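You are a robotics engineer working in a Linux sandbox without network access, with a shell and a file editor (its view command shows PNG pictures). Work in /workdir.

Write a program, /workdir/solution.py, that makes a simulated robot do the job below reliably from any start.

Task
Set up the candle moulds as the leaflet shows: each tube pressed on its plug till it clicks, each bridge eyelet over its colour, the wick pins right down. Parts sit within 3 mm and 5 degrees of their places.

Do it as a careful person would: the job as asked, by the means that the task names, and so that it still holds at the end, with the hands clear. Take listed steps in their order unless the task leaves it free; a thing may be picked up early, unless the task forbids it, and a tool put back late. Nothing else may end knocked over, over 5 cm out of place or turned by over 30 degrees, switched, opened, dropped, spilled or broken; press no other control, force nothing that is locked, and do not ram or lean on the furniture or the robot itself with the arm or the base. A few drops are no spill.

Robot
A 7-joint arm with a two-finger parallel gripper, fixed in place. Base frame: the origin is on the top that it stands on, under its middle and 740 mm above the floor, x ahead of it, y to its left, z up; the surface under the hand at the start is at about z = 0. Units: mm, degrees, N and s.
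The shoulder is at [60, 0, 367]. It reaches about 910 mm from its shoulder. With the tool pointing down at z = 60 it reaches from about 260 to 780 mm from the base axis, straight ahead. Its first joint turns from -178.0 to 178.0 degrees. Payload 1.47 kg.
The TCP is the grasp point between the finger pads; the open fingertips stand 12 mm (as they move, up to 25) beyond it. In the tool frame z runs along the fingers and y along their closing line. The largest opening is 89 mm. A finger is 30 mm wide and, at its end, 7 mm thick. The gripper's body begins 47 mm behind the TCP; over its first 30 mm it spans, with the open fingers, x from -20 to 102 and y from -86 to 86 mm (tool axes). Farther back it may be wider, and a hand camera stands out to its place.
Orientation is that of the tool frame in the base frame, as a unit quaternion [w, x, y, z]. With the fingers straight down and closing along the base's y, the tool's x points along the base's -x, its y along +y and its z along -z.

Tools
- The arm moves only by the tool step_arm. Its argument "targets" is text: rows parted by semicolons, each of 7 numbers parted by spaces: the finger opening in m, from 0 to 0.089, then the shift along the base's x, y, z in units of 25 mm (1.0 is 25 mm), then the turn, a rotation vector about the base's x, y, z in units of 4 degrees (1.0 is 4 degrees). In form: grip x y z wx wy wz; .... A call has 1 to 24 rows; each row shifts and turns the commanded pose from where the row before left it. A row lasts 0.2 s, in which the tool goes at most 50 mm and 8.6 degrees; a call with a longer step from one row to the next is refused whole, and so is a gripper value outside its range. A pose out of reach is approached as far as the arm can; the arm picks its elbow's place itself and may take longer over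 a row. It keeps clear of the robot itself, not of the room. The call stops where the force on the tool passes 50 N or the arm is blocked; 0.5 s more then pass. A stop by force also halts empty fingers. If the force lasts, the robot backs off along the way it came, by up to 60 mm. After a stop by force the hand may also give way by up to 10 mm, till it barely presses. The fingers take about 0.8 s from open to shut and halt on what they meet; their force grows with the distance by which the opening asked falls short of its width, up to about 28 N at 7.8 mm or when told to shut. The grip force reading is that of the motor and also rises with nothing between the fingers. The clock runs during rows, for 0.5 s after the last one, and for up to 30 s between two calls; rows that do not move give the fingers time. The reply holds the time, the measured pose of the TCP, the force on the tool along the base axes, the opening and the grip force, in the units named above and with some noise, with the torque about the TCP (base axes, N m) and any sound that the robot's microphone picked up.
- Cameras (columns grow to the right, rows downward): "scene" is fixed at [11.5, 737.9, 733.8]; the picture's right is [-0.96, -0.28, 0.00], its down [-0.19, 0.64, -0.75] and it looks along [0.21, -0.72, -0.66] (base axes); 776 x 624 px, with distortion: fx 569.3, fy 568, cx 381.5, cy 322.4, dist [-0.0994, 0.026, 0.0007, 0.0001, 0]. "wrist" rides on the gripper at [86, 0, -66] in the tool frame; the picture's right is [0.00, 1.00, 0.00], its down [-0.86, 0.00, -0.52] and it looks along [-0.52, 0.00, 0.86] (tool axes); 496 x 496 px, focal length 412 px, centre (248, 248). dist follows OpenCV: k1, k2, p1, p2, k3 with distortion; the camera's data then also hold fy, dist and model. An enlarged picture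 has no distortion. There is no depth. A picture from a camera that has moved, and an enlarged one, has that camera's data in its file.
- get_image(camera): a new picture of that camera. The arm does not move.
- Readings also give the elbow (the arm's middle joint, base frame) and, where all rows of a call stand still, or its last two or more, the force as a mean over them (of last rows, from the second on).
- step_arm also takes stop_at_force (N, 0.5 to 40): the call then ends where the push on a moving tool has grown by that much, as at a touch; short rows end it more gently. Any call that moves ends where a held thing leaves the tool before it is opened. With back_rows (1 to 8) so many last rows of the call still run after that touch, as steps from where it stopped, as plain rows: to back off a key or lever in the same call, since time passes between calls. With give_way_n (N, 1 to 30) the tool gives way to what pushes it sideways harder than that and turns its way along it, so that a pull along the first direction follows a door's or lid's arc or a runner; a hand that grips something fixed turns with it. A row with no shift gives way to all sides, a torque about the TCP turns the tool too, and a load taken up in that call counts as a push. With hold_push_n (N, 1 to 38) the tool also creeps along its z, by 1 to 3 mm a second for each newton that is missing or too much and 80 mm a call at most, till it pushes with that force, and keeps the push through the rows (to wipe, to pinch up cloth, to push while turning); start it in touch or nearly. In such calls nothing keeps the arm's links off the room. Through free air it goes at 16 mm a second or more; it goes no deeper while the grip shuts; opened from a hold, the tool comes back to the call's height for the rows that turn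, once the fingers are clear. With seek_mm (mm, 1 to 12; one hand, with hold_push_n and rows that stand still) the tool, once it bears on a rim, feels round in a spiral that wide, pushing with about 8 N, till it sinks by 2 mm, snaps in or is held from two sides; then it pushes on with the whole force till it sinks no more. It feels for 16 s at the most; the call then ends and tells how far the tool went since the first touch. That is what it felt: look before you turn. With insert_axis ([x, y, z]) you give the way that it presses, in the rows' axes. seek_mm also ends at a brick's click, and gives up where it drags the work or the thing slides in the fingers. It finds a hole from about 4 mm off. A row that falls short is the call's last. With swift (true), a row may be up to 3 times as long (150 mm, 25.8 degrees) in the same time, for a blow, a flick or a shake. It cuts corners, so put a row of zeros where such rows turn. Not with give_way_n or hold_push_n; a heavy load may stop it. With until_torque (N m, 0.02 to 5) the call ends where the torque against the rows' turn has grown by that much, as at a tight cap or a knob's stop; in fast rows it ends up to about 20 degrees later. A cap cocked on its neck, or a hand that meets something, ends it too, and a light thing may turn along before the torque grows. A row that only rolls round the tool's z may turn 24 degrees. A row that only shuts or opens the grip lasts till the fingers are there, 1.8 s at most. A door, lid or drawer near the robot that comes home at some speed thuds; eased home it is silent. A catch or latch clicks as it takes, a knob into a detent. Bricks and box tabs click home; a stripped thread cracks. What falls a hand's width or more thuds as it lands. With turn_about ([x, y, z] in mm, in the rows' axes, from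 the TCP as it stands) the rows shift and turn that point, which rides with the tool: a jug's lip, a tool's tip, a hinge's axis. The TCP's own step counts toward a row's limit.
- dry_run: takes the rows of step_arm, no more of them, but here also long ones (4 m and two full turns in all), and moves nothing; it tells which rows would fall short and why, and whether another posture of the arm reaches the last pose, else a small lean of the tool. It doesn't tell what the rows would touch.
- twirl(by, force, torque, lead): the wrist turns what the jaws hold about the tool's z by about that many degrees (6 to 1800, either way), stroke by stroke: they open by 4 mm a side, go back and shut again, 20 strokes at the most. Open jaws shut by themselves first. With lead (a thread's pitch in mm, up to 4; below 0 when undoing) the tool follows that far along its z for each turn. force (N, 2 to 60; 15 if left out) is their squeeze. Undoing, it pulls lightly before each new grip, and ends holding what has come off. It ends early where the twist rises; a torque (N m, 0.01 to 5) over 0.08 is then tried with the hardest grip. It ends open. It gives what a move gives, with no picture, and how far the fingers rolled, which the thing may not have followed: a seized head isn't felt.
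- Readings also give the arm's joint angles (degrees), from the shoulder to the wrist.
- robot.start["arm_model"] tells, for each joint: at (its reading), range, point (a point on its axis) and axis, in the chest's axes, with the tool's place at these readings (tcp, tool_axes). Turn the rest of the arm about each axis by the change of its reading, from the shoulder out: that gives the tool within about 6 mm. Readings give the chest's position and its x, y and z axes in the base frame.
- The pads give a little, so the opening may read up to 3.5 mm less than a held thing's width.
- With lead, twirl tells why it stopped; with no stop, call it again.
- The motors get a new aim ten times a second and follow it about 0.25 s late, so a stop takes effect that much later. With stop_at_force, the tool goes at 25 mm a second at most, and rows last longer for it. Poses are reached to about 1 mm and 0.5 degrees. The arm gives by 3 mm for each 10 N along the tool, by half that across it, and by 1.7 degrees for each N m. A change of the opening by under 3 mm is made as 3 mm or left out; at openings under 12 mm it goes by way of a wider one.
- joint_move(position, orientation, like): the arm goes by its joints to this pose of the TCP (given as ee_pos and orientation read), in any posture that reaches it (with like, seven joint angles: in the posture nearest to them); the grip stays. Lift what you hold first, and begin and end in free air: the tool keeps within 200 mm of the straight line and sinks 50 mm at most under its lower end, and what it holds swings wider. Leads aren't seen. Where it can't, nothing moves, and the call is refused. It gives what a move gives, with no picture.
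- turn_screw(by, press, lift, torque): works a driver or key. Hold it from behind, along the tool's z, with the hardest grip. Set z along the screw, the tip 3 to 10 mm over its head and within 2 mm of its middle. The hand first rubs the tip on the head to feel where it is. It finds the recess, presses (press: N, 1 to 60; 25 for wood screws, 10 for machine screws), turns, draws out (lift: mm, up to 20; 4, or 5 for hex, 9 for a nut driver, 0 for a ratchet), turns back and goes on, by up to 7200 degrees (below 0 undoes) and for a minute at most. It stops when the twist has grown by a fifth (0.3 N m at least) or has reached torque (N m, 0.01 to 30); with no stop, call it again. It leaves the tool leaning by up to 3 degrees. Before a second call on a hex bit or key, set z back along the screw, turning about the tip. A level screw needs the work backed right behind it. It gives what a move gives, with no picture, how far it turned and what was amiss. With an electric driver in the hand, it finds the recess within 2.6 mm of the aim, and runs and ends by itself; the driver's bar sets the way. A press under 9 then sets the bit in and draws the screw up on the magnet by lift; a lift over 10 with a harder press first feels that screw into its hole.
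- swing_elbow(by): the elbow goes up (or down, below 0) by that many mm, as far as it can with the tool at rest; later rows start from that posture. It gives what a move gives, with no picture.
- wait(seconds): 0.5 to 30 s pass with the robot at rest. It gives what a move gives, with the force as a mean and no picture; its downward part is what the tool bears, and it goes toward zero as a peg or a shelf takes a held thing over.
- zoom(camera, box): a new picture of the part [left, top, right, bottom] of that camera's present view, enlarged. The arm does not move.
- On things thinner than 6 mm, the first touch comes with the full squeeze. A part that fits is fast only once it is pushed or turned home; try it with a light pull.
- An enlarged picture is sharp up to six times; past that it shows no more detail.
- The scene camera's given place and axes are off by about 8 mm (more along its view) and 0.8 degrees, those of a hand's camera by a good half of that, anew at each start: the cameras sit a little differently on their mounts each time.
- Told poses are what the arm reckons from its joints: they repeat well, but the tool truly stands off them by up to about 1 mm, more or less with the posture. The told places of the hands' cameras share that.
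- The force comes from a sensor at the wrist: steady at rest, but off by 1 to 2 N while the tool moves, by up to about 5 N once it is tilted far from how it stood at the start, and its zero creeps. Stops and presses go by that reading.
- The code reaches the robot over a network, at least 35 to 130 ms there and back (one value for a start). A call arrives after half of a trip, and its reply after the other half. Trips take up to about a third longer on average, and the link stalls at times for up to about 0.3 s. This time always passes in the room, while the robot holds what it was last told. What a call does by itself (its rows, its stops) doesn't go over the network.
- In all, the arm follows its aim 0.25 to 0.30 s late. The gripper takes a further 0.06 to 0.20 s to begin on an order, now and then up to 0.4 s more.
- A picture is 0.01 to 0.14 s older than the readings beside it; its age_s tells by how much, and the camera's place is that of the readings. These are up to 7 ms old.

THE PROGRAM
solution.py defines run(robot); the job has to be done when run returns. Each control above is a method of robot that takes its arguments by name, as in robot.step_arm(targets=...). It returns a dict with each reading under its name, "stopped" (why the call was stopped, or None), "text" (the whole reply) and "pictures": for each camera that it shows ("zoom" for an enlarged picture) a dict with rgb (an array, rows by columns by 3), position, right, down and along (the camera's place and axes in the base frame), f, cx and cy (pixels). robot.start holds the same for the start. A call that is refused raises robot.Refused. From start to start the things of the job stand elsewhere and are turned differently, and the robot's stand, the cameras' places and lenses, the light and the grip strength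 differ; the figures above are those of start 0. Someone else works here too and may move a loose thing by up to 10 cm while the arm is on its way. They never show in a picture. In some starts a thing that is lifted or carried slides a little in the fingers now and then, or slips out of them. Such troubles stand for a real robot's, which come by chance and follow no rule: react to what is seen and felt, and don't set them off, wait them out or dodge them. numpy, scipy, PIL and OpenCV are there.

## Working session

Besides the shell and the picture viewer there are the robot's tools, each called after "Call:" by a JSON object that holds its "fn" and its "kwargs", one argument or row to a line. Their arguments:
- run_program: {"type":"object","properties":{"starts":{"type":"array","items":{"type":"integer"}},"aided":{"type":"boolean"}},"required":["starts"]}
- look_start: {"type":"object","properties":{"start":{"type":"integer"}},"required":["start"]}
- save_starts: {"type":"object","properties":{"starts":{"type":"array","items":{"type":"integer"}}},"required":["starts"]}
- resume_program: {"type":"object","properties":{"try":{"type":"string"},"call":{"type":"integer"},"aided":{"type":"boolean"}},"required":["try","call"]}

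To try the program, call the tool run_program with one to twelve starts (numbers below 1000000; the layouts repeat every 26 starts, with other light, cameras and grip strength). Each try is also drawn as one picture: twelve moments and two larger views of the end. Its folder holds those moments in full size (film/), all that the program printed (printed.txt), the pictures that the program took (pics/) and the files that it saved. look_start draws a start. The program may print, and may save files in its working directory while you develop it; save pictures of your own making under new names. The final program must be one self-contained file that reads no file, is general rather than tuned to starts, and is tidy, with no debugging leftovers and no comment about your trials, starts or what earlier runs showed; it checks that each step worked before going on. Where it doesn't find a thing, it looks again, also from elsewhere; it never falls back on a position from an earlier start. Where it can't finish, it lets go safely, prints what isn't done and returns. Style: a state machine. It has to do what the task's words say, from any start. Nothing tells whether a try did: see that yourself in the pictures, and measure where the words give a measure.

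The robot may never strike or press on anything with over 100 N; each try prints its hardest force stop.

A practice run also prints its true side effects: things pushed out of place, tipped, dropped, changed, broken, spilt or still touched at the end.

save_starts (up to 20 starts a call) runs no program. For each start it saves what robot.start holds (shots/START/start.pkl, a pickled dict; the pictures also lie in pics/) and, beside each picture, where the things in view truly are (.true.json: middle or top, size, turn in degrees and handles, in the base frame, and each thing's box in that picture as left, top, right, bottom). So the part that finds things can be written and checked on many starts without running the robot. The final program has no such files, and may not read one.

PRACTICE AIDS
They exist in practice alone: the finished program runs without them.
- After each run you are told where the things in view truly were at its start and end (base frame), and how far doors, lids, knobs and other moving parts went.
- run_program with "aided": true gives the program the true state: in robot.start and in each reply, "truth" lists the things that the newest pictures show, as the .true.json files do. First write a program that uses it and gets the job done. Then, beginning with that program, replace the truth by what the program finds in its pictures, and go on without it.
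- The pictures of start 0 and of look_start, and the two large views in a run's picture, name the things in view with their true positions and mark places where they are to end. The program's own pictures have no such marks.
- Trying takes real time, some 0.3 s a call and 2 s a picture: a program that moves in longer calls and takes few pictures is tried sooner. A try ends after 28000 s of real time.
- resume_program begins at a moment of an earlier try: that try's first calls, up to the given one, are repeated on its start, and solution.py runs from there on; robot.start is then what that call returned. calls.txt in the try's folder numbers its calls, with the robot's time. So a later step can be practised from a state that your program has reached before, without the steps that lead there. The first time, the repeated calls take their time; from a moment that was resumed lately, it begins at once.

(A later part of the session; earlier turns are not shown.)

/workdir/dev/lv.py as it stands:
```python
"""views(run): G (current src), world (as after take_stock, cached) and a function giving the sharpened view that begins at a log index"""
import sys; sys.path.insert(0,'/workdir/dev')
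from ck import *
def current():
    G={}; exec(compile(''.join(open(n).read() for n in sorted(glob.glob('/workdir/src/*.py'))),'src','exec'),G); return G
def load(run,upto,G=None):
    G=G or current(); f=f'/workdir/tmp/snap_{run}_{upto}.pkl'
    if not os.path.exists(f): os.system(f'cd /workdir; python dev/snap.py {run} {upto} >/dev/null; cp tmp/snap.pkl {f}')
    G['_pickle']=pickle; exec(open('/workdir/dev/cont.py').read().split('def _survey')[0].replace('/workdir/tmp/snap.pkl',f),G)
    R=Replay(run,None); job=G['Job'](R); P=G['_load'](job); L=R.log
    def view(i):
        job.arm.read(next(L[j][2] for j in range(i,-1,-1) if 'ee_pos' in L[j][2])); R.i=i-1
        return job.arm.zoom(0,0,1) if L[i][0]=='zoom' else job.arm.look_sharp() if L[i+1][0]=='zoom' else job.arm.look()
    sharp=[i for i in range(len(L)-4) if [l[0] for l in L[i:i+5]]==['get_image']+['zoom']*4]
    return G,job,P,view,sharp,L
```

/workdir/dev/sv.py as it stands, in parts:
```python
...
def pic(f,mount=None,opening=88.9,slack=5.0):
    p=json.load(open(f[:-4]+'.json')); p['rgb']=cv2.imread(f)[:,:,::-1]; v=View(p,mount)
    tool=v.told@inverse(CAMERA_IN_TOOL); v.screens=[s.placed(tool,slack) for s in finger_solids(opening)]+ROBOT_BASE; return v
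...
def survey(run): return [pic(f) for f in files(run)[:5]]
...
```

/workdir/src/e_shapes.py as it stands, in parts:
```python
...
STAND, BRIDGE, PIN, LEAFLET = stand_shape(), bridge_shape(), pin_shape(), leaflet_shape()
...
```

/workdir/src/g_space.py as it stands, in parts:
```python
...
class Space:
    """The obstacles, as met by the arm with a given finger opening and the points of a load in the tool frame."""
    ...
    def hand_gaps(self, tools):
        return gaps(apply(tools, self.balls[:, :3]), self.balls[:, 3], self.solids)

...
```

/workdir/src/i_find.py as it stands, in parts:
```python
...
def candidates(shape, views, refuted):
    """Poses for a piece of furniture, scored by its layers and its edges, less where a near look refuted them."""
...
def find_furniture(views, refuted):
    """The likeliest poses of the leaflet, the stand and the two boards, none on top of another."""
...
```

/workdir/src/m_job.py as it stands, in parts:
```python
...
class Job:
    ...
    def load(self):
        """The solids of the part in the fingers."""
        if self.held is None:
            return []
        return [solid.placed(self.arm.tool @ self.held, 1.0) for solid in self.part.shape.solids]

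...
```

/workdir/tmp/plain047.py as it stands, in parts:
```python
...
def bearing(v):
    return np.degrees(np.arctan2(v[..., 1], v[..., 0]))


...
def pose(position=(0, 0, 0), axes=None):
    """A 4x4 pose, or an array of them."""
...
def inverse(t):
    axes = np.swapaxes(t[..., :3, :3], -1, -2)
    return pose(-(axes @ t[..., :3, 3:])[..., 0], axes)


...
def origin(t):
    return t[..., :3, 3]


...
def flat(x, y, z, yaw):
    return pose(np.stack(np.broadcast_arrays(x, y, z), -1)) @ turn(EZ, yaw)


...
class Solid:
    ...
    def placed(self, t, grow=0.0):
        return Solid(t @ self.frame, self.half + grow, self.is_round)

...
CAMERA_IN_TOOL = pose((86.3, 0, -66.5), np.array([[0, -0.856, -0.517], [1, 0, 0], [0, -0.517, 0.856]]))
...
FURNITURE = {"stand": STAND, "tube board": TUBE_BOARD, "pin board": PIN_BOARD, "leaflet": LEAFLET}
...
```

```bash
cd /workdir && awk '$2>=80 && $2<=165' runs/050_start1013/calls.txt | tr '\n' ';' | cut -c1-2500; echo; python - <<'E' | head -50
import json,glob,os
fs=sorted(glob.glob('/workdir/runs/050_start1013/pics/*wrist.json'),key=lambda f:int(os.path.basename(f).split('_')[0]))
for f in fs[:26]:
    p=json.load(open(f)); print(os.path.basename(f),[round(x) for x in p['position']],[round(x,2) for x in p['along']],p.get('time_s'))
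E
```

```text
58 82.2 s joint_move;59 83.8 s wait;60 83.9 s get_image;61 84.0 s zoom;62 84.1 s zoom;63 84.2 s zoom;64 84.3 s zoom;65 97.7 s step_arm;66 99.1 s joint_move;67 100.3 s joint_move;68 101.3 s joint_move;69 103.1 s joint_move;70 105.1 s joint_move;71 106.8 s step_arm;72 108.3 s wait;73 108.4 s get_image;74 108.5 s zoom;75 108.6 s zoom;76 108.7 s zoom;77 108.8 s zoom;78 111.3 s joint_move;79 112.9 s wait;80 113.0 s get_image;81 113.1 s zoom;82 113.2 s zoom;83 113.3 s zoom;84 113.4 s zoom;85 117.0 s joint_move;86 119.1 s joint_move;87 120.5 s step_arm;88 122.1 s wait;89 122.2 s get_image;90 122.3 s zoom;91 122.4 s zoom;92 122.5 s zoom;93 122.6 s zoom;94 153.1 s step_arm;95 154.4 s step_arm;96 156.1 s joint_move;97 157.7 s wait;98 157.8 s get_image;99 157.9 s zoom;100 158.0 s zoom;101 158.1 s zoom;102 158.2 s zoom;103 160.7 s joint_move;104 163.4 s joint_move;105 164.9 s wait;106 165.0 s get_image;

000_wrist.json [382, 256, 352] [0.52, 0.0, -0.86] None
005_wrist.json [466, 172, 621] [-0.48, 0.34, -0.81] None
008_wrist.json [550, 98, 621] [-0.25, 0.29, -0.92] None
012_wrist.json [560, 0, 621] [-0.11, 0.0, -0.99] None
016_wrist.json [550, -98, 621] [-0.25, -0.28, -0.93] None
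019_wrist.json [466, -171, 620] [-0.48, -0.34, -0.81] None
023_wrist.json [489, 307, 285] [-0.58, -0.21, -0.79] None
031_wrist.json [214, 409, 285] [0.3, -0.53, -0.79] None
040_wrist.json [343, 55, 285] [-0.11, 0.6, -0.79] None
050_wrist.json [164, 190, 237] [0.58, 0.21, -0.79] None
058_wrist.json [255, 153, 308] [-0.11, -0.6, -0.79] None
070_wrist.json [184, -260, 308] [0.1, 0.61, -0.79] None
087_wrist.json [516, 505, 308] [-0.62, -0.01, -0.79] None
095_wrist.json [183, 696, 309] [0.31, -0.53, -0.79] None
105_wrist.json [182, 313, 309] [0.31, 0.53, -0.79] None
115_wrist.json [357, 345, 309] [0.47, 0.4, -0.79] None
124_wrist.json [698, 343, 309] [-0.47, 0.4, -0.79] None
131_wrist.json [416, 680, 309] [0.31, -0.53, -0.79] None
168_wrist.json [452, 279, 156] [-0.46, -0.25, -0.85] None
214_wrist.json [307, 328, 159] [-0.03, -0.51, -0.86] None
265_wrist.json [165, 268, 159] [0.48, -0.15, -0.86] None
327_wrist.json [288, 303, 216] [0.16, -0.67, -0.72] None
409_wrist.json [240, 306, 216] [-0.03, -0.69, -0.72] None
537_wrist.json [487, 265, 156] [-0.86, -0.2, -0.48] None
625_wrist.json [498, 232, 217] [-0.72, 0.03, -0.69] None
672_wrist.json [462, 236, 330] [-0.52, 0.02, -0.85] None
```

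```bash
cd /workdir && python - <<'E' 2>&1 | head -30
import sys; sys.path.insert(0,'dev')
import json,cv2,numpy as np
d='/workdir/runs/050_start1013/pics/'
def proj(p,X):
    X=np.array(X,float)-p['position']; z=X@np.array(p['along']); return (p['cx']+p['f']*(X@np.array(p['right']))/z, p['cy']+p['f']*(X@np.array(p['down']))/z, z)
ims=[]
for n in ['050','095','105','115','124','131']:
    p=json.load(open(d+n+'_wrist.json')); im=cv2.imread(d+n+'_wrist.png')
    for (c,yaw,col) in (((555,240),-90,(0,0,255)),((632,219),-96,(0,255,0))):
        a=np.radians(yaw); ex=np.array([np.cos(a),np.sin(a),0]); ey=np.array([-np.sin(a),np.cos(a),0])
        o=np.array([*c,0])-97.5*ey
        for t in np.linspace(-210,210,43):
            u,v,z=proj(p,o+t*ex)
            if z>0: cv2.circle(im,(int(u),int(v)),2,col,-1)
    cv2.putText(im,n,(5,20),0,0.7,(255,255,0),2); ims.append(cv2.resize(im,(400,400)))
cv2.imwrite('tmp/a.png',np.vstack([np.hstack(ims[:3]),np.hstack(ims[3:])]))
E
```

```text
(no output)
```

View /workdir/tmp/a.png

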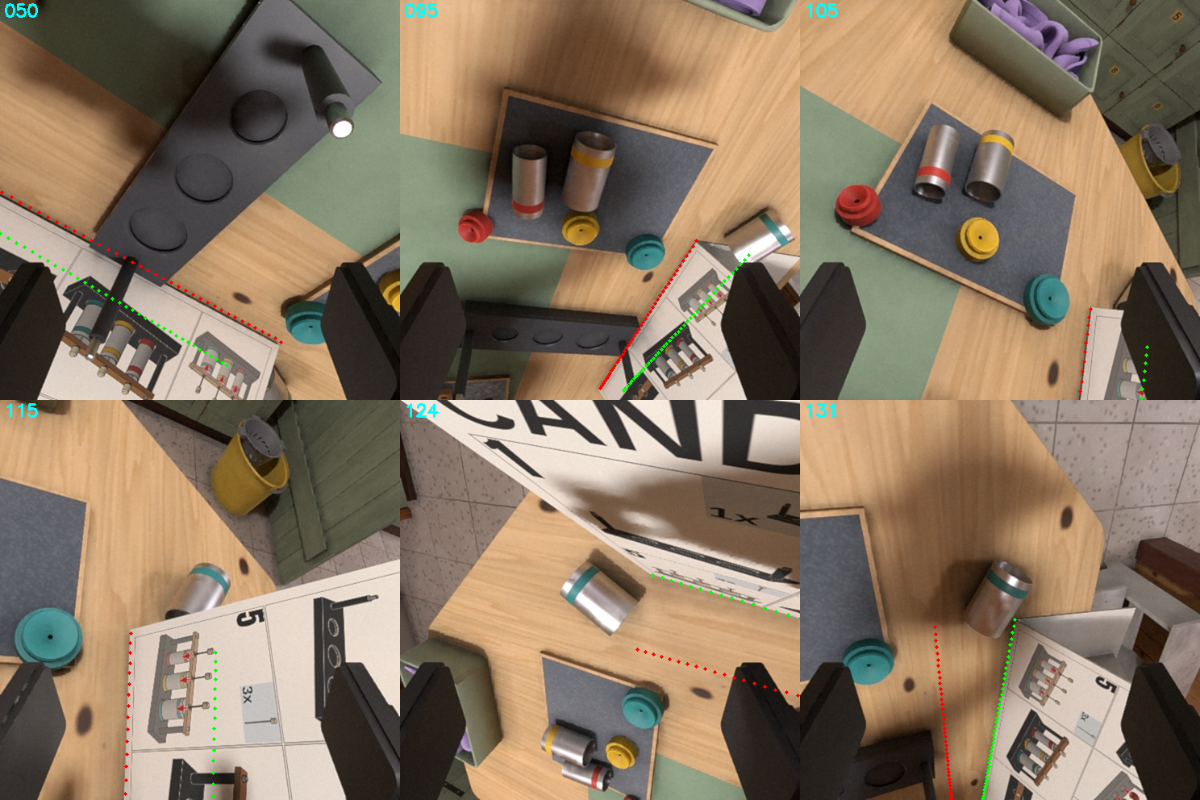

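```bash
cd /workdir && cp solution.py tmp/plain050.py && cat dev/wrap.py && grep -n -i "leaflet" src/*.py | cut -c1-190
```

```text
import pickle as _pickle, time as _time, traceback as _tb
class Recorder:
    def __init__(s, robot):
        s._r=robot; s.start=robot.start if 'ee_pos' in robot.start else robot.wait(seconds=0.5); s.Refused=robot.Refused; s.log=[('start',{},s.slim(s.start))]; s.truth={}; s.t=0
    def slim(s,r):
        r=dict(r)
        if r.get('pictures'): r['pictures']={k:dict(p,rgb=int(np.asarray(p['rgb'])[::7,::7,:3].sum())) for k,p in r['pictures'].items()}
        return r
    def __getattr__(s,name):
        def f(**kw):
            try: r=getattr(s._r,name)(**kw)
            except s.Refused as e:
                s.log.append((name,kw,{'refused':str(e)})); TRACE[-1:]==[f'  !refused {name} {e}'] or TR(f'  !refused {name} {e}'); raise
            s.log.append((name,kw,s.slim(r))); s.t=r.get('time_s',s.t)
            if r.get('stopped') and 'as was asked' not in r['stopped']: TR(f"  !{len(s.log)-1} {name} stopped: {r['stopped'][:90]}")
            if r.get('heard'): TR(f"  !{len(s.log)-1} heard {r['heard']} F={r.get('wrist_force')}")
            return r
        return f
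TRACE=[]
def TR(t): TRACE.append(t)
_fit=fit; FITS=[]
def fit(shape,at,views,*a,**k):
    r=_fit(shape,at,views,*a,**k); FITS.append((shape,at,None,r)); return r
def _r(v): return np.round(v,1).tolist()
def traced(job,robot,name):
    f=getattr(job,name)
    def g():
        if robot.t>2600 and name!='finish': TR('CUT'); return None
        n=len(robot.log); FITS.clear(); t=_time.time(); k=len(TRACE); note=''
        try: return f()
        except Trouble as e: note=f' TROUBLE {e}'; raise
        except ValueError: note=' TROUBLE '+_tb.format_exc(); raise
        finally:
            p=job.part
            if name in('reach','carry','aim','let_go','inspect','finish_part'):
                note=note+''.join(f' [{r[1]:.2f} d{_r(origin(r[0])-origin(at))} r{norm(rotation_between(at,r[0])):.1f}]'.replace(', ',',') for _,at,_,r in FITS)
            if name=='put' and job.held is not None: note=f' h={job.arm.tool[2,3]-(job.goal@inverse(job.held))[2,3]:.1f} calls={len(robot.log)-n}'+note
            if name=='finish_part' and len(robot.log)>n: note=f' F={max(r.get("mean force",[0,0,0])[2] for _,_,r in robot.log[n:]):.0f} lean={angle_between(z_axis(job.arm.tool),-EZ):.0f} q5={job.arm.joints[4]:.0f}'+note
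            if name=='take': note=' park'*job.parking+f' open={job.arm.opening} lean={angle_between(z_axis(job.arm.tool),-EZ):.0f}'+note
            if name=='calibrate': note=f" mount {_r(origin(job.arm.mount))} {np.round(rotation_between(np.eye(4),job.arm.mount),2)} stand {_r(origin(job.world.poses['stand'])[:2])} {bearing(job.world.poses['stand'][:3,0]):.1f}"+note
            if name=='take_stock': note=f' missing {[q.name for q in job.missing()]}'+note
            if name!='choose' or note: TRACE.insert(k,f"{n} {robot.t:.0f}s {name} {p.name.replace('wick ','')[:10] if p else ''}{note}")
    g.__name__=name
    setattr(job,name,g)
def final(log):
    """true end state relative to the stand, where the run is aided"""
    T={}; pins=[]
    for n,k,r in log:
        ts=r.get('truth',[])
        for t in ts: T[t['name']]=t
        if any(t['name']=='wick pin' for t in ts): pins=(pins+[t for t in ts if t['name']=='wick pin'])[-9:]
    if 'candle mould stand' not in T: return ''
    st=T['candle mould stand']; B=inverse(flat(*st['centre'][:2],0,st['yaw'])); o=''
    for names,z in ((['red mould plug','yellow mould plug','teal mould plug'],31),(['slim mould tube','middle mould tube','stout mould tube'],69),(['pin bridge'],113)):
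        for n,x in zip(names,(-70,-6,66) if len(names)>1 else (0,)):
            d=apply(B,np.array(T[n]['centre'],float))-(x,0,z) if n in T else np.full(3,99.)
            o+=f" {n[:3]}:{norm(d[:2]):.0f},{d[2]:.0f}"+(f"/{T[n]['tilt']}" if n in T and T[n]['tilt'] else '')
    for x in (-70,-6,66):
        d,t=min(((apply(B,np.array(t['centre'],float))-(x,0,81),t) for t in pins[::-1]),key=lambda e:norm(e[0])//4,default=(np.full(3,99.),{'tilt':0}))
        o+=f" pin:{norm(d[:2]):.0f},{d[2]:.0f}"+(f"/{t['tilt']}" if t['tilt'] else '')
    return o
def run(robot):
    import builtins; globals()['print']=lambda m,*a: None if str(m).startswith('Setback') else builtins.print(m,*a)
    robot=Recorder(robot); job=Job(robot); t0=_time.time()
    for name in 'survey calibrate take_stock search inspect choose nudge reach take carry choose_other_place aim put let_go finish_part get_free finish'.split():
        if hasattr(job,name): traced(job,robot,name)
    try: job.run()
    except Exception: TR(_tb.format_exc()); print('CRASH')
    TR('FINAL '+final(robot.log))
    TR(f'end {robot.t:.0f}s real {_time.time()-t0:.0f}s calls {len(robot.log)}')
    open('trace.txt','w').write('\n'.join(TRACE)+'\n')
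    if not (type(robot._r).__name__=='Replay'): _pickle.dump(robot.log,open('log.pkl','wb'))
    return job if (type(robot._r).__name__=='Replay') else None
src/a_head.py:1:"""Sets up the candle moulds: plugs, tubes, bridge and wick pins, in the leaflet's order.
src/e_shapes.py:54:def leaflet_shape():
src/e_shapes.py:64:STAND, BRIDGE, PIN, LEAFLET = stand_shape(), bridge_shape(), pin_shape(), leaflet_shape()
src/i_find.py:60:    LEAFLET: [edge_layer(LEAFLET, 0), edge_layer(LEAFLET, 262), face_layer(paper_white, 40, 210, 24, 23),
src/i_find.py:98:    """The likeliest poses of the leaflet, the stand and the two boards, none on top of another."""
src/i_find.py:105:    found[LEAFLET] = max(candidates(LEAFLET, views, refuted), key=lambda candidate: candidate[1])
src/k_world.py:5:FURNITURE = {"stand": STAND, "tube board": TUBE_BOARD, "pin board": PIN_BOARD, "leaflet": LEAFLET}
src/k_world.py:34:        """The things' solids, with room round the leaflet, and the clutter."""
src/k_world.py:35:        return self.solids((*without, "leaflet")) + self.solids_of(["leaflet"], 8.0) + self.clutter
src/k_world.py:39:        likely = {name for name in self.poses if name.split()[0] in (colour, "leaflet", "bridge")}
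src/m_job.py:100:            if self.go_to_any(viewpoints(self.space(), self.arm.joints, eyes, points, self.world.solids_of(["leaflet"]),
src/m_job.py:210:        """Finds the stand, the two boards, the leaflet and whatever else is in the way."""
src/m_job.py:223:        """Measures the stand, how the camera sits on the hand, and with that the leaflet."""
src/m_job.py:233:                self.world.refit("leaflet", self.overviews)
```

```bash
cd /workdir && sed -n 1,260p src/m_job.py
```

```text
# ---------------------------------------------------------------- the job

SURVEY_BEARINGS = (-85, -42, 0, 42, 85)
MOST_STEPS, MOST_SETBACKS, MOST_SEARCHES, MOST_NUDGES = 600, 8, 3, 10
DETOUR_COST = 20.0


class Job:
    """A state machine: each state is a method that does one thing, checks it and returns the next state."""

    def __init__(self, robot):
        self.arm, self.world = Arm(robot), World()
        self.planner = Planner(self.world)
        self.plugs, self.tubes, self.pins = ({c: kind(c) for c in COLOURS} for kind in (Plug, Tube, Pin))
        self.bridge = Bridge()
        self.steps = [list(self.plugs.values()), list(self.tubes.values()), [self.bridge], list(self.pins.values())]
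        self.parts = list(itertools.chain(*self.steps))
        self.done, self.clicked, self.set_aside, self.doubted = set(), set(), set(), set()
        self.last_seen, self.setbacks, self.searches = {}, collections.Counter(), collections.Counter()
        self.overviews = self.part = self.grasp = self.held = self.goals = self.goal = self.target = None
        self.ready = self.parking = self.inspected = False
        self.fumbles, self.nudges, self.refuted = 0, 0, []

    def run(self):
        state = self.survey
        for _ in range(MOST_STEPS):
            try:
                state = state()
            except (Trouble, ValueError, LookupError) as trouble:
                state = self.recover(trouble)
            if state is None:
                break
        self.finish()

    # ------------------------------------------------------------ moving

    def space(self):
        if self.held is None:
            return Space(self.world.obstacles(), self.arm.grip)
        return Space(self.world.obstacles(), self.part.width, apply(self.held, self.part.outline))

    def go(self, joints):
        """Brings the arm to a posture: straight out of a narrow place, across by the joints, and straight in."""
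        arm = self.arm
        across, step = (arm.travel, 25.0) if self.held is None else (arm.convey, GENTLE_STEP)
        first, *stops = self.space().route(arm.joints, joints)
        if first is not arm.joints:
            arm.glide(shifted(arm.aim, origin(tool_pose(first)) - origin(tool_pose(arm.joints))), step)
        for stop in stops:
            across(stop)
        if stops[-1] is not joints:
            arm.glide(tool_pose(joints), step)
        arm.rest(1.0)

    def go_near(self, target, rise=0.0, back=0.0):
        """Brings the tool to a pose from which it can go straight to a target."""
        arm, space, tool = self.arm, self.space(), offset(target, rise, back)
        self.target = target
        near = norm(origin(tool) - origin(arm.tool)) < 45 and norm(rotation_between(arm.tool, tool)) < 20
        if not (near and space.is_straight(arm.tool, tool) and joint_margin(follow(arm.joints, target)) > 3):
            joints, cost = space.rate(tool[None], target[None])
            if not np.isfinite(cost[0]):
                raise Trouble("a pose is out of the arm's reach")
            self.go(joints[0])
        arm.settle(tool)

    def go_to_any(self, choices):
        """Goes to the first of some postures that the arm gets to; tells whether there was one."""
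        for joints in choices:
            with contextlib.suppress(Trouble):
                self.go(joints)
                return True
        return False

    def withdraw(self):
        """Draws the hand up, clear of whatever may lie round it."""
        ways = [origin(tool_pose(way)) for _, way in self.space().ways_out(self.arm.joints)]
        self.arm.shift(min(ways, key=lambda place: max(0, 200 - place[2])) - ways[0], step=GENTLE_STEP)

    def set_fingers(self, opening):
        """Opens or shuts the empty fingers, having drawn the hand up where they could meet something."""
        arm, solids = self.arm, self.world.obstacles()
        if min(Space(solids, width).hand_gaps(arm.tool[None]).min() for width in np.linspace(arm.grip, opening, 6)) < 2:
            self.withdraw()
        arm.set_grip(opening)
        if abs(arm.opening - opening) > 4:
            raise Trouble("the fingers met something")

    # ------------------------------------------------------------ looking

    def tour(self, points, distances, earlier=()):
        """Sharp views of some points from different sides."""
        views = list(earlier)
        lean, side, farther = grid((15, 27, 38), np.arange(0, 360, 20), (1.0, 1.3))
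        directions = heading(side) * np.sin(np.radians(lean))[:, None] + np.cos(np.radians(lean))[:, None] * EZ
        for distance in distances:
            eyes = points.mean(0) + distance * farther[:, None] * directions
            if self.go_to_any(viewpoints(self.space(), self.arm.joints, eyes, points, self.world.solids_of(["leaflet"]),
                                         (38 - lean) / 8 + (farther - 1) * 8, [view.pose for view in views])):
                views.append(self.arm.look_sharp())
                views[-1].screens += self.load()
        return views

    def look_round(self):
        """Turns the camera, from high up, to one part of the table after another."""
        foot = SHOULDER * EX
        for side in SURVEY_BEARINGS[::-1] if self.arm.joints[0] > 0 else SURVEY_BEARINGS:
            eyes = foot + np.array([[440], [500]]) * heading(0.27 * side) + 620 * EZ
            points = patch(pose(foot) @ turn(EZ, side) @ pose(430 * EX), 220, 220, 0)
            if self.go_to_any(viewpoints(self.space(), self.arm.joints, eyes, points, [])):
                yield side

    def load(self):
        """The solids of the part in the fingers."""
        if self.held is None:
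            return []
        return [solid.placed(self.arm.tool @ self.held, 1.0) for solid in self.part.shape.solids]

    def note(self, part, at):
        self.world.put(part.name, part.shape, at)
        self.last_seen[part], self.searches[part] = part.middle(at), 0

    def missing(self):
        return [part for part in self.parts if part.name not in self.world.poses]

    def loose(self):
        """The parts that lie at a known place and are still to be put home."""
        return [part for part in self.parts if part.name in self.world.poses and part not in self.done]

    def find(self, parts, views):
        """Notes those of some parts that two of the views show from near."""
        for part in parts:
            at = part.recognise(views, self.world)
            if at is not None:
                self.last_seen[part] = part.middle(at)
                if well_shown(part.middle(at), views):
                    self.note(part, at)

    def see(self, part, *guesses):
        """Looks from where the hand is whether a part lies near one of some poses, and notes where."""
        view = self.arm.look_at(apply(np.array(guesses), part.outline), 8)
        for guess in guesses:
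            at = part.confirm(guess, [view], 1.4, 2.5, self.world.solids([part.name]))
            if at is not None:
                self.note(part, at)
                return True
        return False

    def expect(self, part, *guesses):
        if not self.see(part, *guesses):
            self.world.forget(part.name)
            raise Trouble(f"the {part.name} is not where it should be")

    def stand_is_unmoved(self):
        at, blockers = self.world.poses["stand"], self.world.solids(["stand"]) + self.load()
        seen, agreement = fit(STAND, at, [self.arm.look()], (2, 2, 0.5, 0, 0, 0.6), blockers=blockers)
        points = apply(self.part.home, self.part.outline)
        return agreement > 0.45 and norm(apply(seen, points) - apply(at, points)).max() < self.part.play

    # ------------------------------------------------------------ where the parts belong

    def home(self, part):
        """A part's place: a tube's is on its plug and a pin's under its eyelet, as those were last seen."""
        at = self.world.poses["stand"] @ part.home
        if isinstance(part, Tube):
            guide = self.world.poses[self.plugs[part.colour].name] @ pose(PLUG_HEIGHT * EZ)
        elif isinstance(part, Pin):
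            guide = self.world.poses[self.bridge.name] @ pose((SEAT_X[part.colour], 0, BRIDGE_THICKNESS))
        else:
            return at
        return shifted(at, (origin(guide) - origin(at)) * [1, 1, 0])

    def is_home(self, part):
        return (part.apart(self.world.poses[part.name], self.world.poses["stand"] @ part.home) < (3.5, 4.5)).all()

    def is_covered(self, part):
        """Whether a later step has put something on it."""
        if isinstance(part, Plug):
            return self.tubes[part.colour] in self.done
        later = {Tube: [self.bridge], Bridge: self.pins.values(), Pin: []}[type(part)]
        return not self.done.isdisjoint(later)

    def parkings(self, part, near):
        """Sets of poses in which a part could be set aside, the better sets first."""
        for rests in part.parkings():
            spots = self.planner.spots(part, norm(apply(rests, part.outline)[..., :2]).max() + 20, near)
            if spots:
                yield shifted(rests[None], np.array(spots)[:, None]).reshape(-1, 4, 4)

    def plan_home(self, part):
        goals = shifted(self.home(part), np.outer(part.drops, EZ))
        return Plan(*self.planner.grasp(part, goals), part, goals, False)

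    def plan_aside(self, part):
        for goals in self.parkings(part, self.last_seen[part]):
            plan = Plan(*self.planner.grasp(part, goals), part, goals, True)
            if np.isfinite(plan.cost):
                return plan
        return Plan(np.inf, None, part, None, True)

    def begin(self, plan):
        _, self.grasp, self.part, self.goals, self.parking = plan
        return self.reach

    # ------------------------------------------------------------ states: finding things

    def survey(self):
        """Finds the stand, the two boards, the leaflet and whatever else is in the way."""
        self.arm.shift(max(0, 420 - self.arm.tool[2, 3]) * EZ, step=40)
        self.overviews = views = [self.arm.look() for _ in self.look_round()]
        if not views:
            raise Trouble("there is no place to look from")
        found = find_furniture(views, self.refuted)
        for name, shape in FURNITURE.items():
            self.world.put(name, shape, found[shape])
        self.world.clutter = find_clutter(views) + [self.world.wall(), UNSEEN_PARTS]
        self.world.bare_spots = find_bare_table(views)
        return self.calibrate

    def calibrate(self):
        """Measures the stand, how the camera sits on the hand, and with that the leaflet."""
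        points, views = patch(self.world.poses["stand"], 125, 35, 40), []
        for distances in ((310, 310, 310, 250), (330, 270)):
            views = self.tour(points, distances, views)
            found = fit_stand(self.world.poses["stand"], views)
            if found is not None:
                self.arm.mount, self.world.poses["stand"] = found
                self.arm.calibrated = True
                for view in self.overviews:
                    view.remount(self.arm.mount)
                self.world.refit("leaflet", self.overviews)
                return self.take_stock
        raise self.refute("stand")

    def refute(self, name):
        """Notes that a near look did not bear out where a piece of furniture is, and gives that as a trouble."""
        self.refuted.append((FURNITURE[name], origin(self.world.poses[name])))
        return Trouble(f"the {name} was not seen well")

    def take_stock(self):
        """Finds the parts on and round the two boards."""
        views = self.tour(patch(self.world.poses["pin board"], 125, 45, 40), (340, 340))
        self.world.refit("pin board", views)
        self.find_pins(views)
        self.find([self.bridge], views)
        if set(self.missing()).issuperset([self.bridge, *self.pins.values()]):
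            raise self.refute("pin board")
        views = self.tour(patch(self.world.poses["tube board"], 105, 125, 25), (360, 360, 360))
        self.world.refit("tube board", views)
        moulds = [*self.plugs.values(), *self.tubes.values()]
        self.find(moulds, views)
        if set(self.missing()).issuperset(moulds):
            raise self.refute("tube board")
        self.world.clutter.remove(UNSEEN_PARTS)
        self.ready = True
        return self.choose

    def find_pins(self, views):
```

```bash
cd /workdir && sed -n 50,64p src/e_shapes.py && cat src/k_world.py && python - <<'E' 2>&1 | head -30
import sys; sys.path.insert(0,'dev')
from sv import *
d='/workdir/runs/050_start1013/pics/'
L0=flat(555,240,0,-90)@pose((0,-97.5,0))
for n in ['105','115','124','131']:
    v=pic(d+n+'_wrist.png'); T=v.told@inverse(CAMERA_IN_TOOL)
    sp=Space([s.placed(L0,0) for s in LEAFLET.solids],88.9)
    print(n,np.round(origin(T)),np.round(T[:3,:3].T,2).tolist(),np.round(sp.hand_gaps(T[None]).min(),1))
E
```

```text
    return Shape([slab] + [cylinder(8, 0, HOLDER_TOP, x, y) for x, y in holders] + list(rests),
                 lines=[edge for edge in box_edges(felt) if edge[:, 2].min() > 0], spacing=4)


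def leaflet_shape():
    """A card that leans back (toward +y) from its lower edge on the x axis, on two props and a flat foot."""
    lean = turn(EX, 60)
    card = box((-210, 210), (0, 303), (-3, 0))
    return Shape([card.placed(lean), box((-210, 210), (10, 193), (0, 2)), box((-175, 175), (70, 175), (0, 110))],
                 lines=[apply(lean, edge) for edge in box_edges(card) if edge[:, 2].min() > -1], spacing=6)


PLUG = {c: plug_shape(TUBE_RADIUS[c]) for c in COLOURS}
TUBE = {c: tube_shape(TUBE_RADIUS[c]) for c in COLOURS}
STAND, BRIDGE, PIN, LEAFLET = stand_shape(), bridge_shape(), pin_shape(), leaflet_shape()


# ---------------------------------------------------------------- what is known of the table

FURNITURE = {"stand": STAND, "tube board": TUBE_BOARD, "pin board": PIN_BOARD, "leaflet": LEAFLET}
UNSEEN_PARTS = box((-1500, 1500), (-1500, 1500), (0, 125))


class World:
    """Where the things are, by name, as last seen."""

    def __init__(self):
        self.shapes, self.poses = {}, {}
        self.clutter = [box((-1500, 1500), (-1500, 1500), (0, 300))]
        self.bare_spots = np.zeros((0, 3))

    def put(self, name, shape, at):
        """Notes a thing's pose; None stands for unknown."""
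        self.shapes[name], self.poses[name] = shape, at
        if at is None:
            self.forget(name)

    def forget(self, name):
        self.poses.pop(name, None)

    def solids_of(self, names, grow=0.0):
        return [solid.placed(at, grow) for name, at in self.poses.items() if name in names
                for solid in self.shapes[name].solids]

    def solids(self, without=()):
        return self.solids_of(set(self.poses) - set(without))

    def obstacles(self, without=()):
        """The things' solids, with room round the leaflet, and the clutter."""
        return self.solids((*without, "leaflet")) + self.solids_of(["leaflet"], 8.0) + self.clutter

    def coloured(self, colour, without):
        """The solids of the known things that may show a colour."""
        likely = {name for name in self.poses if name.split()[0] in (colour, "leaflet", "bridge")}
        return self.solids_of(likely - {without}, 2.0)

    def floors(self, view, pixel):
        """The heights of the level faces on which a thing seen at a pixel may rest."""
        slabs = [self.shapes[name].solids[0].placed(self.poses[name]) for name in ("stand", "tube board", "pin board")]
        tops = [(slab, slab.frame[2, 3] + slab.half[2]) for slab in slabs + ROBOT_BASE[:1]]
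        tops.append((slabs[0], SEAT_FLOOR + FLANGE_TOP))
        return [0.0] + [z for slab, z in tops if slab.distance(view.at_height(pixel, z + 25)) < 55]

    def refit(self, name, views):
        """Measures a piece of furniture anew, wherever the views show it; tells whether they do."""
        shape, before, blockers = self.shapes[name], self.poses[name], self.solids([name])

        def fit_near(guess):
            guess = min(guess @ turn(EZ, [0, 180]), key=lambda way: norm(rotation_between(way, before)))
            return fit(shape, guess, views, (6, 6, 0, 0, 0, 2), blockers=blockers, reaches=(14, 6, 2.5))

        fits = [fit_near(before)]
        if fits[0][1] < 0.72:
            fits += [fit_near(guess) for guess, _ in search_level(LAYERS[shape], views, 2)]
        at, agreement = max(fits, key=lambda found: evidence(shape, found[0], views, blockers, 0.5))
        if agreement > 0.48:
            self.poses[name] = at
        return agreement > 0.48

    def wall(self):
        """Bounds the hand's way past the end of the work, where nothing has been looked at."""
        board = self.poses["pin board"]
        side = np.sign(dot(origin(board) - origin(self.poses["stand"]), board[:3, 0]))
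        return box((side * 300, side * 900), (-900, 900), (0, 1500)).placed(board)


def camera_poses(eyes, target, rolls):
    """Tool poses that point the camera from each eye at the target, rolled about its line of sight."""
    ahead = unit(target - eyes)
    right = unit(np.cross(ahead, EX))
    cameras = pose(eyes, np.stack([right, np.cross(ahead, right), ahead], -1))
    return (cameras[:, None] @ turn(EZ, rolls) @ inverse(CAMERA_IN_TOOL)).reshape(-1, 4, 4)


def viewpoints(space, joints_now, eyes, points, blockers, eye_costs=0.0, earlier=()):
    """A few postures that show most of the points from one of the eyes, unlike the earlier camera poses."""
    rolls, target = np.arange(0, 360, 20.0), points.mean(0)
    tools = camera_poses(eyes, target, rolls)
    cameras = tools @ CAMERA_IN_TOOL
    unseen = hidden(ROBOT_BASE + blockers, eyes[:, None], points)
    local = apply(inverse(cameras), points)
    slopes = local[..., :2] / local[..., 2:]
    unseen = (np.repeat(unseen, len(rolls), 0) | (np.abs(slopes).max(-1) > 0.57)
              | ((slopes[..., 1] > 0.18) & (np.abs(slopes[..., 0]) > 0.3)))
    joints, costs = space.rate(tools)
    costs += 25 * unseen.mean(1) + np.repeat(eye_costs + np.zeros(len(eyes)), len(rolls))
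    costs += crowding(space.hand_gaps(tools) / 3) + np.nan_to_num(norm(joints - joints_now)) / 150
    for camera in earlier:
        costs += np.maximum(0, 50 - angle_between(z_axis(cameras), z_axis(camera))) / 4
        costs += np.maximum(0, 45 - angle_between(cameras[:, 2, :3], camera[2, :3])) / 8
    return spread_out(joints[[i for i in np.argsort(costs)[:60] if np.isfinite(costs[i])]], 35)[:3]


def well_shown(point, views, blockers=()):
    return sum(view.shows(point[None], blockers, 60)[0] and norm(point - view.eye) < 620 for view in views) > 1


def patch(at, half_x, half_y, z):
    """Points spread over a level rectangle."""
    x, y = grid(np.linspace(-half_x, half_x, 5), np.linspace(-half_y, half_y, 5))
    return apply(at, np.column_stack([x, y, np.full(len(x), z)]))
105 [232. 335. 215.] [[-0.56, 0.41, 0.72], [0.83, 0.26, 0.5], [0.02, 0.87, -0.49]] 60.0
115 [411. 349. 215.] [[-0.37, 0.58, 0.72], [0.87, -0.05, 0.49], [0.32, 0.81, -0.49]] 60.0
124 [615. 376. 245.] [[1.0, -0.03, 0.05], [-0.0, -0.89, -0.45], [0.05, 0.45, -0.89]] -9.9
131 [441. 592. 249.] [[-0.02, 1.0, -0.03], [0.94, 0.03, 0.35], [0.35, -0.02, -0.94]] 60.0
```

```bash
cd /workdir && cat src/g_space.py
```

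```text
# ---------------------------------------------------------------- free space

TABLE = box((-1500, 1500), (-1500, 1500), (-100, 0))
ROBOT_BASE = [box((-135, 135), (-130, 215), (68, 100)), cylinder(125, 0, 68), cylinder(35, 100, 1200, -100, 170),
              cylinder(65, 100, 115, SHOULDER[0]), cylinder(52, 100, 430, SHOULDER[0])]
BODY_MARGIN, FAR = 7.0, 60.0


def gaps(points, radii, solids):
    """The least distance of each set of balls from each solid, up to FAR."""
    out = np.full(points.shape[:-2] + (len(solids),), FAR)
    if out.size:
        middle = points.reshape(-1, points.shape[-2], 3).mean(0)
        scatter = norm(points - middle).reshape(-1, len(radii)).max(0) + radii
        for i, solid in enumerate(solids):
            near = solid.distance(middle) < scatter + FAR
            if near.any():
                out[..., i] = np.minimum((solid.distance(points[..., near, :]) - radii[near]).min(-1), FAR)
    return out


def crowding(gap):
    """A cost that grows as things come near, and is infinite where they would touch."""
    return np.where(gap.min(-1) > 0.8, (np.maximum(0, 1 - gap / 12) ** 3).sum(-1) * 20, np.inf)


def awkwardness(joints):
    """A cost for an elbow swung out, a twisted wrist, a stretched arm and joints near their ends."""
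    base, shoulder, roll, elbow, twist, wrist, hand = np.moveaxis(joints, -1, 0)
    swing, margin = np.abs(roll * np.sin(np.radians(shoulder))), joint_margin(joints)
    cost = ((roll / 40) ** 2 + (swing / 12) ** 2 + (twist / 100) ** 2 + (twist / 115) ** 6 + (hand / 170) ** 2
            + 5 * np.maximum(0, 1 - margin / 12) ** 2 + 8 * np.maximum(0, 1 - elbow / 50) ** 2
            + (0.5 + 6 * np.sin(np.radians(twist)) ** 2) * np.maximum(0, 1 - np.abs(wrist) / 20))
    return np.where((margin > 2) & (np.abs(base) < 140) & (swing < 30) & (shoulder > -55), cost, np.inf)


class Space:
    """The obstacles, as met by the arm with a given finger opening and the points of a load in the tool frame."""

    def __init__(self, solids, opening, load=()):
        self.solids = [TABLE] + [solid.placed(np.eye(4), BODY_MARGIN) for solid in ROBOT_BASE] + list(solids)
        self.balls = np.vstack([hand_balls(opening)] + [np.append(point, 1.0) for point in load])

    def hand_gaps(self, tools):
        return gaps(apply(tools, self.balls[:, :3]), self.balls[:, 3], self.solids)

    def arm_gaps(self, joints):
        """The arm's gaps; the one to the table also stands for that between the shoulder and the arm or hand."""
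        links = link_poses(joints)
        middles, shoulder = arm_balls(links), links[0][..., None, :3, :] @ np.append(SHOULDER + SHOULDER_BALL[:3], 1)
        found = gaps(middles, ARM_BALLS[:, 4] + 2, self.solids)
        middles = np.concatenate([middles, apply(links[6] @ TOOL_AT_ZERO, self.balls[:, :3])], -2)
        radii = np.append(ARM_BALLS[:, 4], self.balls[:, 3]) + SHOULDER_BALL[3] + BODY_MARGIN + 2
        found[..., 0] = np.minimum(found[..., 0], (norm(middles - shoulder) - radii).min(-1))
        return found

    def gaps(self, joints):
        return np.minimum(self.hand_gaps(tool_pose(joints)), self.arm_gaps(joints))

    def rate(self, *stops):
        """Postures from which the tool can go through rows of poses, and a cost for awkward and crowded ones."""
        options = np.stack([postures(tools[:, None], np.arange(-160, 161, 8.0)) for tools in stops])
        costs = awkwardness(options).mean(0) + np.nan_to_num(np.abs(options - options[0]).max((0, -1)) / 30) ** 2
        rows, rated = np.arange(len(costs)), np.zeros(costs.shape, bool)
        for breadth in (0, 1, 3, 8):
            fresh = ~rated & np.isfinite(costs) & (costs <= costs.min(1, keepdims=True) + breadth)
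            fresh &= ~rated[rows, costs.argmin(1), None]
            costs[fresh] += crowding(self.arm_gaps(options[:, fresh])).max(0)
            rated |= fresh
        costs[~rated] = np.inf
        return options[0, rows, costs.argmin(1)], costs.min(1)

    def is_free(self, start, goal):
        """Whether a move by the joints keeps its distance from things, the more so the farther from its ends."""
        shares = np.linspace(0, 1, int(np.abs(goal - start).max() / 2) + 3)[:, None]
        found, slack = self.gaps(start + shares * (goal - start)), 0.4 * norm(goal - start)
        needed = np.minimum(found[0] + slack * shares, found[-1] + slack * (1 - shares)) - 1.5
        return (found >= needed.clip(None, 15)).all()

    def is_straight(self, start, goal):
        """Whether the hand can go straight between two poses without coming much nearer to things."""
        found = self.hand_gaps(blend(start, goal, np.linspace(0, 1, int(norm(origin(goal) - origin(start)) / 8) + 5)))
        ends = found[[0, -1]].min(0)
        return found[-1].min() > min(found[0].min(), 1) - 0.3 and (found >= ends - 0.3 * np.abs(ends) - 0.3).all(
            where=found < 10)

    def ways_out(self, joints):
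        """Postures to which the tool can go straight, up and toward where the arm has room, with their costs."""
        tool, ways = tool_pose(joints), [(0, joints)]
        outward = (origin(tool) - SHOULDER) * [1, 1, 0]
        for rise, pull in itertools.product((30, 60, 100, 150, 220, 320), (0, 0.35, 0.8)):
            shift = rise * EZ + pull * (380 * unit(outward) - outward)
            if self.is_straight(tool, shifted(tool, shift)):
                way = follow(joints, shifted(tool, shift))
                if joint_margin(way) > 2 and self.arm_gaps(np.array([way, (way + joints) / 2])).min() > 0:
                    ways.append((0.5 * norm(shift) + rise, way))
        return ways

    def route(self, start, goal):
        """The postures to pass by the joints, having gone straight to the first; as low as may be."""
        if self.is_free(start, goal):
            return [start, goal]
        pairs = sorted(itertools.product(self.ways_out(start), self.ways_out(goal)), key=lambda p: p[0][0] + p[1][0])
        for (_, a), (_, b) in pairs:
            if self.is_free(a, b):
                return [a, b]
        random = np.random.default_rng(0)
        for scatter in np.linspace(0.3, 2, 600):
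            (_, a), (_, b) = pairs[random.integers(len(pairs))]
            between = (a + b) / 2 + scatter * random.normal(size=7) * [20, 20, 20, 25, 35, 35, 35]
            if (np.isfinite(awkwardness(between)) and self.gaps(between[None]).min() > 20
                    and self.is_free(a, between) and self.is_free(between, b)):
                return [a, between, b]
        raise Trouble("there is no free way for the arm")
```

```bash
cd /workdir && sed -n 1,175p src/i_find.py && python - <<'E' 2>&1 | head -30
import sys; sys.path.insert(0,'dev')
from sv import *
views=survey('050_start1013')
L0=flat(555,240,0,-90)@pose((0,-97.5,0))
print('true',origin(L0),-90)
for at,s in candidates(LEAFLET,views,[]): print(np.round(origin(at),1),round(float(bearing(at[:3,0])),1),s)
f=find_furniture(views,[])
for n,s in FURNITURE.items(): print(n,np.round(origin(f[s]),1),round(float(bearing(f[s][:3,0])),1))
E
```

```text
# ---------------------------------------------------------------- finding the large, level things

CELL, MAP_CORNER, MAP_CELLS = 3.0, np.array([-300.0, -960.0]), (400, 640)


def above(value, limit, softness):
    return np.clip(0.5 + (value - limit) / (2 * softness), 0, 1)


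def edge_feature(tones):
    """The doubled angle of the edge in each cell, as a complex number of length up to one."""
    across, down = np.gradient(tones * [1, 1.5, 1.5], axis=(0, 1))
    doubled = ((across + 1j * down) ** 2).sum(-1)
    return doubled / (np.abs(doubled) + 0.06 ** 2)


def dark_grey(tones):
    light, red, blue = np.moveaxis(tones, -1, 0)
    return above(blue, -0.1, 0.06) * above(-blue, -0.22, 0.06) * above(red, -0.2, 0.08) * above(-light, -4.97, 0.15)


def paper_white(tones):
    return above(tones[..., 2], -0.16, 0.06) * above(tones[..., 0], 4.95, 0.25)


def level_map(views, z, feature):
    """A feature of the views, laid on the level plane at height z."""
    x, y = np.indices(MAP_CELLS) * CELL + MAP_CORNER[:, None, None]
    points = np.dstack([x, y, np.full(MAP_CELLS, z)])
    total, weights = 0, 0.01
    for view in views:
        shown = np.kron(view.shows(points[2::4, 2::4], border=6), np.ones((4, 4)))
        weight = shown * ((view.eye[2] - z) / norm(points - view.eye)) ** 4
        total = total + weight * feature(sample(view.tones(1.0), view.project(points)))
        weights = weights + weight
    return total / weights


def edge_layer(shape, z):
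    """A shape's edges at height z, as a layer: the feature, its height, points, weights and how fast they turn."""
    points, tangents = shape.edges(np.array([0.0, -300.0, 3000.0]))
    near = np.abs(points[:, 2] - z) < 4
    return edge_feature, z, points[near], -np.exp(2j * np.radians(bearing(tangents[near]))) / near.sum(), 2


def face_layer(feature, z, half_x, half_y, middle_y=0.0, border=0.0):
    """A rectangle that shows a feature, with a border that does not."""
    x, y = grid(np.arange(-half_x - 21, half_x + 22, 6), np.arange(-half_y - 21, half_y + 22, 6))
    outside = np.maximum(np.abs(x) - half_x, np.abs(y) - half_y)
    weights = 0.8 * (outside < 0) / (outside < 0).sum() - border * (outside > 6) / (outside > 6).sum()
    return feature, z, np.stack([x, y + middle_y, 0 * x], -1), weights, 0


LAYERS = {
    STAND: [edge_layer(STAND, STAND_TOP), face_layer(dark_grey, STAND_TOP, 132, 42, border=0.8)],
    TUBE_BOARD: [edge_layer(TUBE_BOARD, BOARD_TOP), face_layer(dark_grey, BOARD_TOP, 85, 110, border=0.8)],
    PIN_BOARD: [edge_layer(PIN_BOARD, BOARD_TOP), face_layer(dark_grey, BOARD_TOP, 130, 65, border=0.8)],
    LEAFLET: [edge_layer(LEAFLET, 0), edge_layer(LEAFLET, 262), face_layer(paper_white, 40, 210, 24, 23),
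              face_layer(paper_white, 222, 210, 24, 128)]}


def search_level(layers, views, count):
    """The poses on the table at which a thing's layers agree best with the views, with their scores."""
    blur = ndimage.fourier_gaussian(np.ones(MAP_CELLS), 1.0)
    spectra = [(fft.fft2(level_map(views, z, feature)) * blur).astype(np.complex64) for feature, z, *_ in layers]
    best, best_yaw = np.full(MAP_CELLS, -np.inf), np.zeros(MAP_CELLS)
    for yaw in np.arange(0, 360, 2.5):
        product = 0
        for spectrum, (_, _, points, weights, rate) in zip(spectra, layers):
            template = np.zeros(MAP_CELLS, np.complex64)
            cells = np.round(apply(turn(EZ, yaw), points)[:, :2] / CELL).astype(int)
            np.add.at(template, tuple(cells.T), weights * np.exp(1j * rate * np.radians(yaw)))
            product = product + spectrum * fft.fft2(template).conj()
        score = fft.ifft2(product).real
        best_yaw[score > best], best = yaw, np.maximum(score, best)
    peaks = np.argwhere(best == ndimage.maximum_filter(best, 21))
    peaks = sorted(map(tuple, peaks), key=lambda cell: -best[cell])[:count]
    return [(flat(*(MAP_CORNER + CELL * np.array(cell)), 0, best_yaw[cell]), best[cell]) for cell in peaks]


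def fit_uncalibrated(shape, at, view):
    return fit(shape, at, [view], (8, 8, 6, 0.6, 0.6, 1.5), reaches=(18, 8, 2.5))


def candidates(shape, views, refuted):
    """Poses for a piece of furniture, scored by its layers and its edges, less where a near look refuted them."""
    for at, score in search_level(LAYERS[shape], views, 5):
        counts = np.array([Scan(view, shape, at, 1.2, ()).count for view in views])
        ways = at @ turn(EZ, [0, 180] if shape is STAND else [0])
        agreements = [max(fit_uncalibrated(shape, way, view)[1] for way in ways) for view in views]
        doubts = sum(other is shape and norm(origin(at) - place) < 50 for other, place in refuted)
        yield at, score + dot(counts, agreements) / (counts.sum() + 30) - 0.4 * doubts


def find_furniture(views, refuted):
    """The likeliest poses of the leaflet, the stand and the two boards, none on top of another."""
    shapes = (STAND, TUBE_BOARD, PIN_BOARD)
    choices = [choice for choice in itertools.product(*(candidates(shape, views, refuted) for shape in shapes))
               if all(norm(origin(a[0]) - origin(b[0])) > 150 for a, b in itertools.combinations(choice, 2))]
    if not choices:
        raise Trouble("the stand and the boards were not found")
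    found = dict(zip(shapes, max(choices, key=lambda choice: sum(score for _, score in choice))))
    found[LEAFLET] = max(candidates(LEAFLET, views, refuted), key=lambda candidate: candidate[1])
    return {shape: at for shape, (at, _) in found.items()}


def find_clutter(views):
    """Boxes round the large heaps of coloured cloth."""
    def vivid(tones):
        return ((tones[..., 2] > 0.22) | (tones[..., 1] < -0.35)).astype(float)

    mask = ndimage.binary_opening(ndimage.binary_closing(level_map(views, 45, vivid) > 0.5, iterations=3), iterations=4)
    labels, count = ndimage.label(mask)
    heaps = []
    for label in range(1, count + 1):
        points = np.argwhere(labels == label) * CELL + MAP_CORNER
        if len(points) * CELL ** 2 > 5000:
            (x, y), (length, width), yaw = cv2.minAreaRect(points.astype(np.float32))
            heaps.append(Solid(flat(x, y, 38, yaw), (length / 2 + 18, width / 2 + 18, 38), False))
    return heaps


def find_bare_table(views):
    """Places where the table lies bare all round."""
    def wood_or_mat(tones):
        return ((tones[..., 2] < -0.12) & (tones[..., 2] > -0.6)).astype(float)

    clear = ndimage.distance_transform_edt(level_map(views, 0, wood_or_mat) > 0.5) * CELL
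    cells = np.argwhere(clear[::10, ::10] > 55) * 10
    return np.column_stack([cells * CELL + MAP_CORNER, np.zeros(len(cells))])


def fit_stand(at, views):
    """The camera's mount and the stand's pose, from views of it; None where too few of them agree."""
    def fit_all(guess):
        return [fit_uncalibrated(STAND, guess, view) for view in views]

    ways = [(guess, fit_all(guess)) for guess in (at, at @ turn(EZ, 180))]
    at, fits = max(ways, key=lambda way: max(agreement for _, agreement in way[1]))
    for _ in range(3):
        good = [(view, seen) for view, (seen, agreement) in zip(views, fits) if agreement > 0.66]
        if not good:
            break
        mount, at, play = calibrate(STAND, at, good)
        if len(good) >= 4 and play < 4:
            return mount, at
        for view in views:
            view.remount(mount)
        fits = fit_all(at)
    return None
true [457.5 240.    0. ] -90
[459. 243.   0.] -90.0 3.472301455623826
[657. 237.   0.] 90.0 2.782344349273049
[519. 540.   0.] -127.5 1.7163087967463901
[765. 246.   0.] 90.0 1.7500781458205688
[ 291. -438.    0.] 0.0 1.9191728134731414
stand [309. 243.   0.] -2.5
tube board [294. 504.   0.] 90.0
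pin board [219. -54.   0.] -82.5
leaflet [459. 243.   0.] -90.0
```

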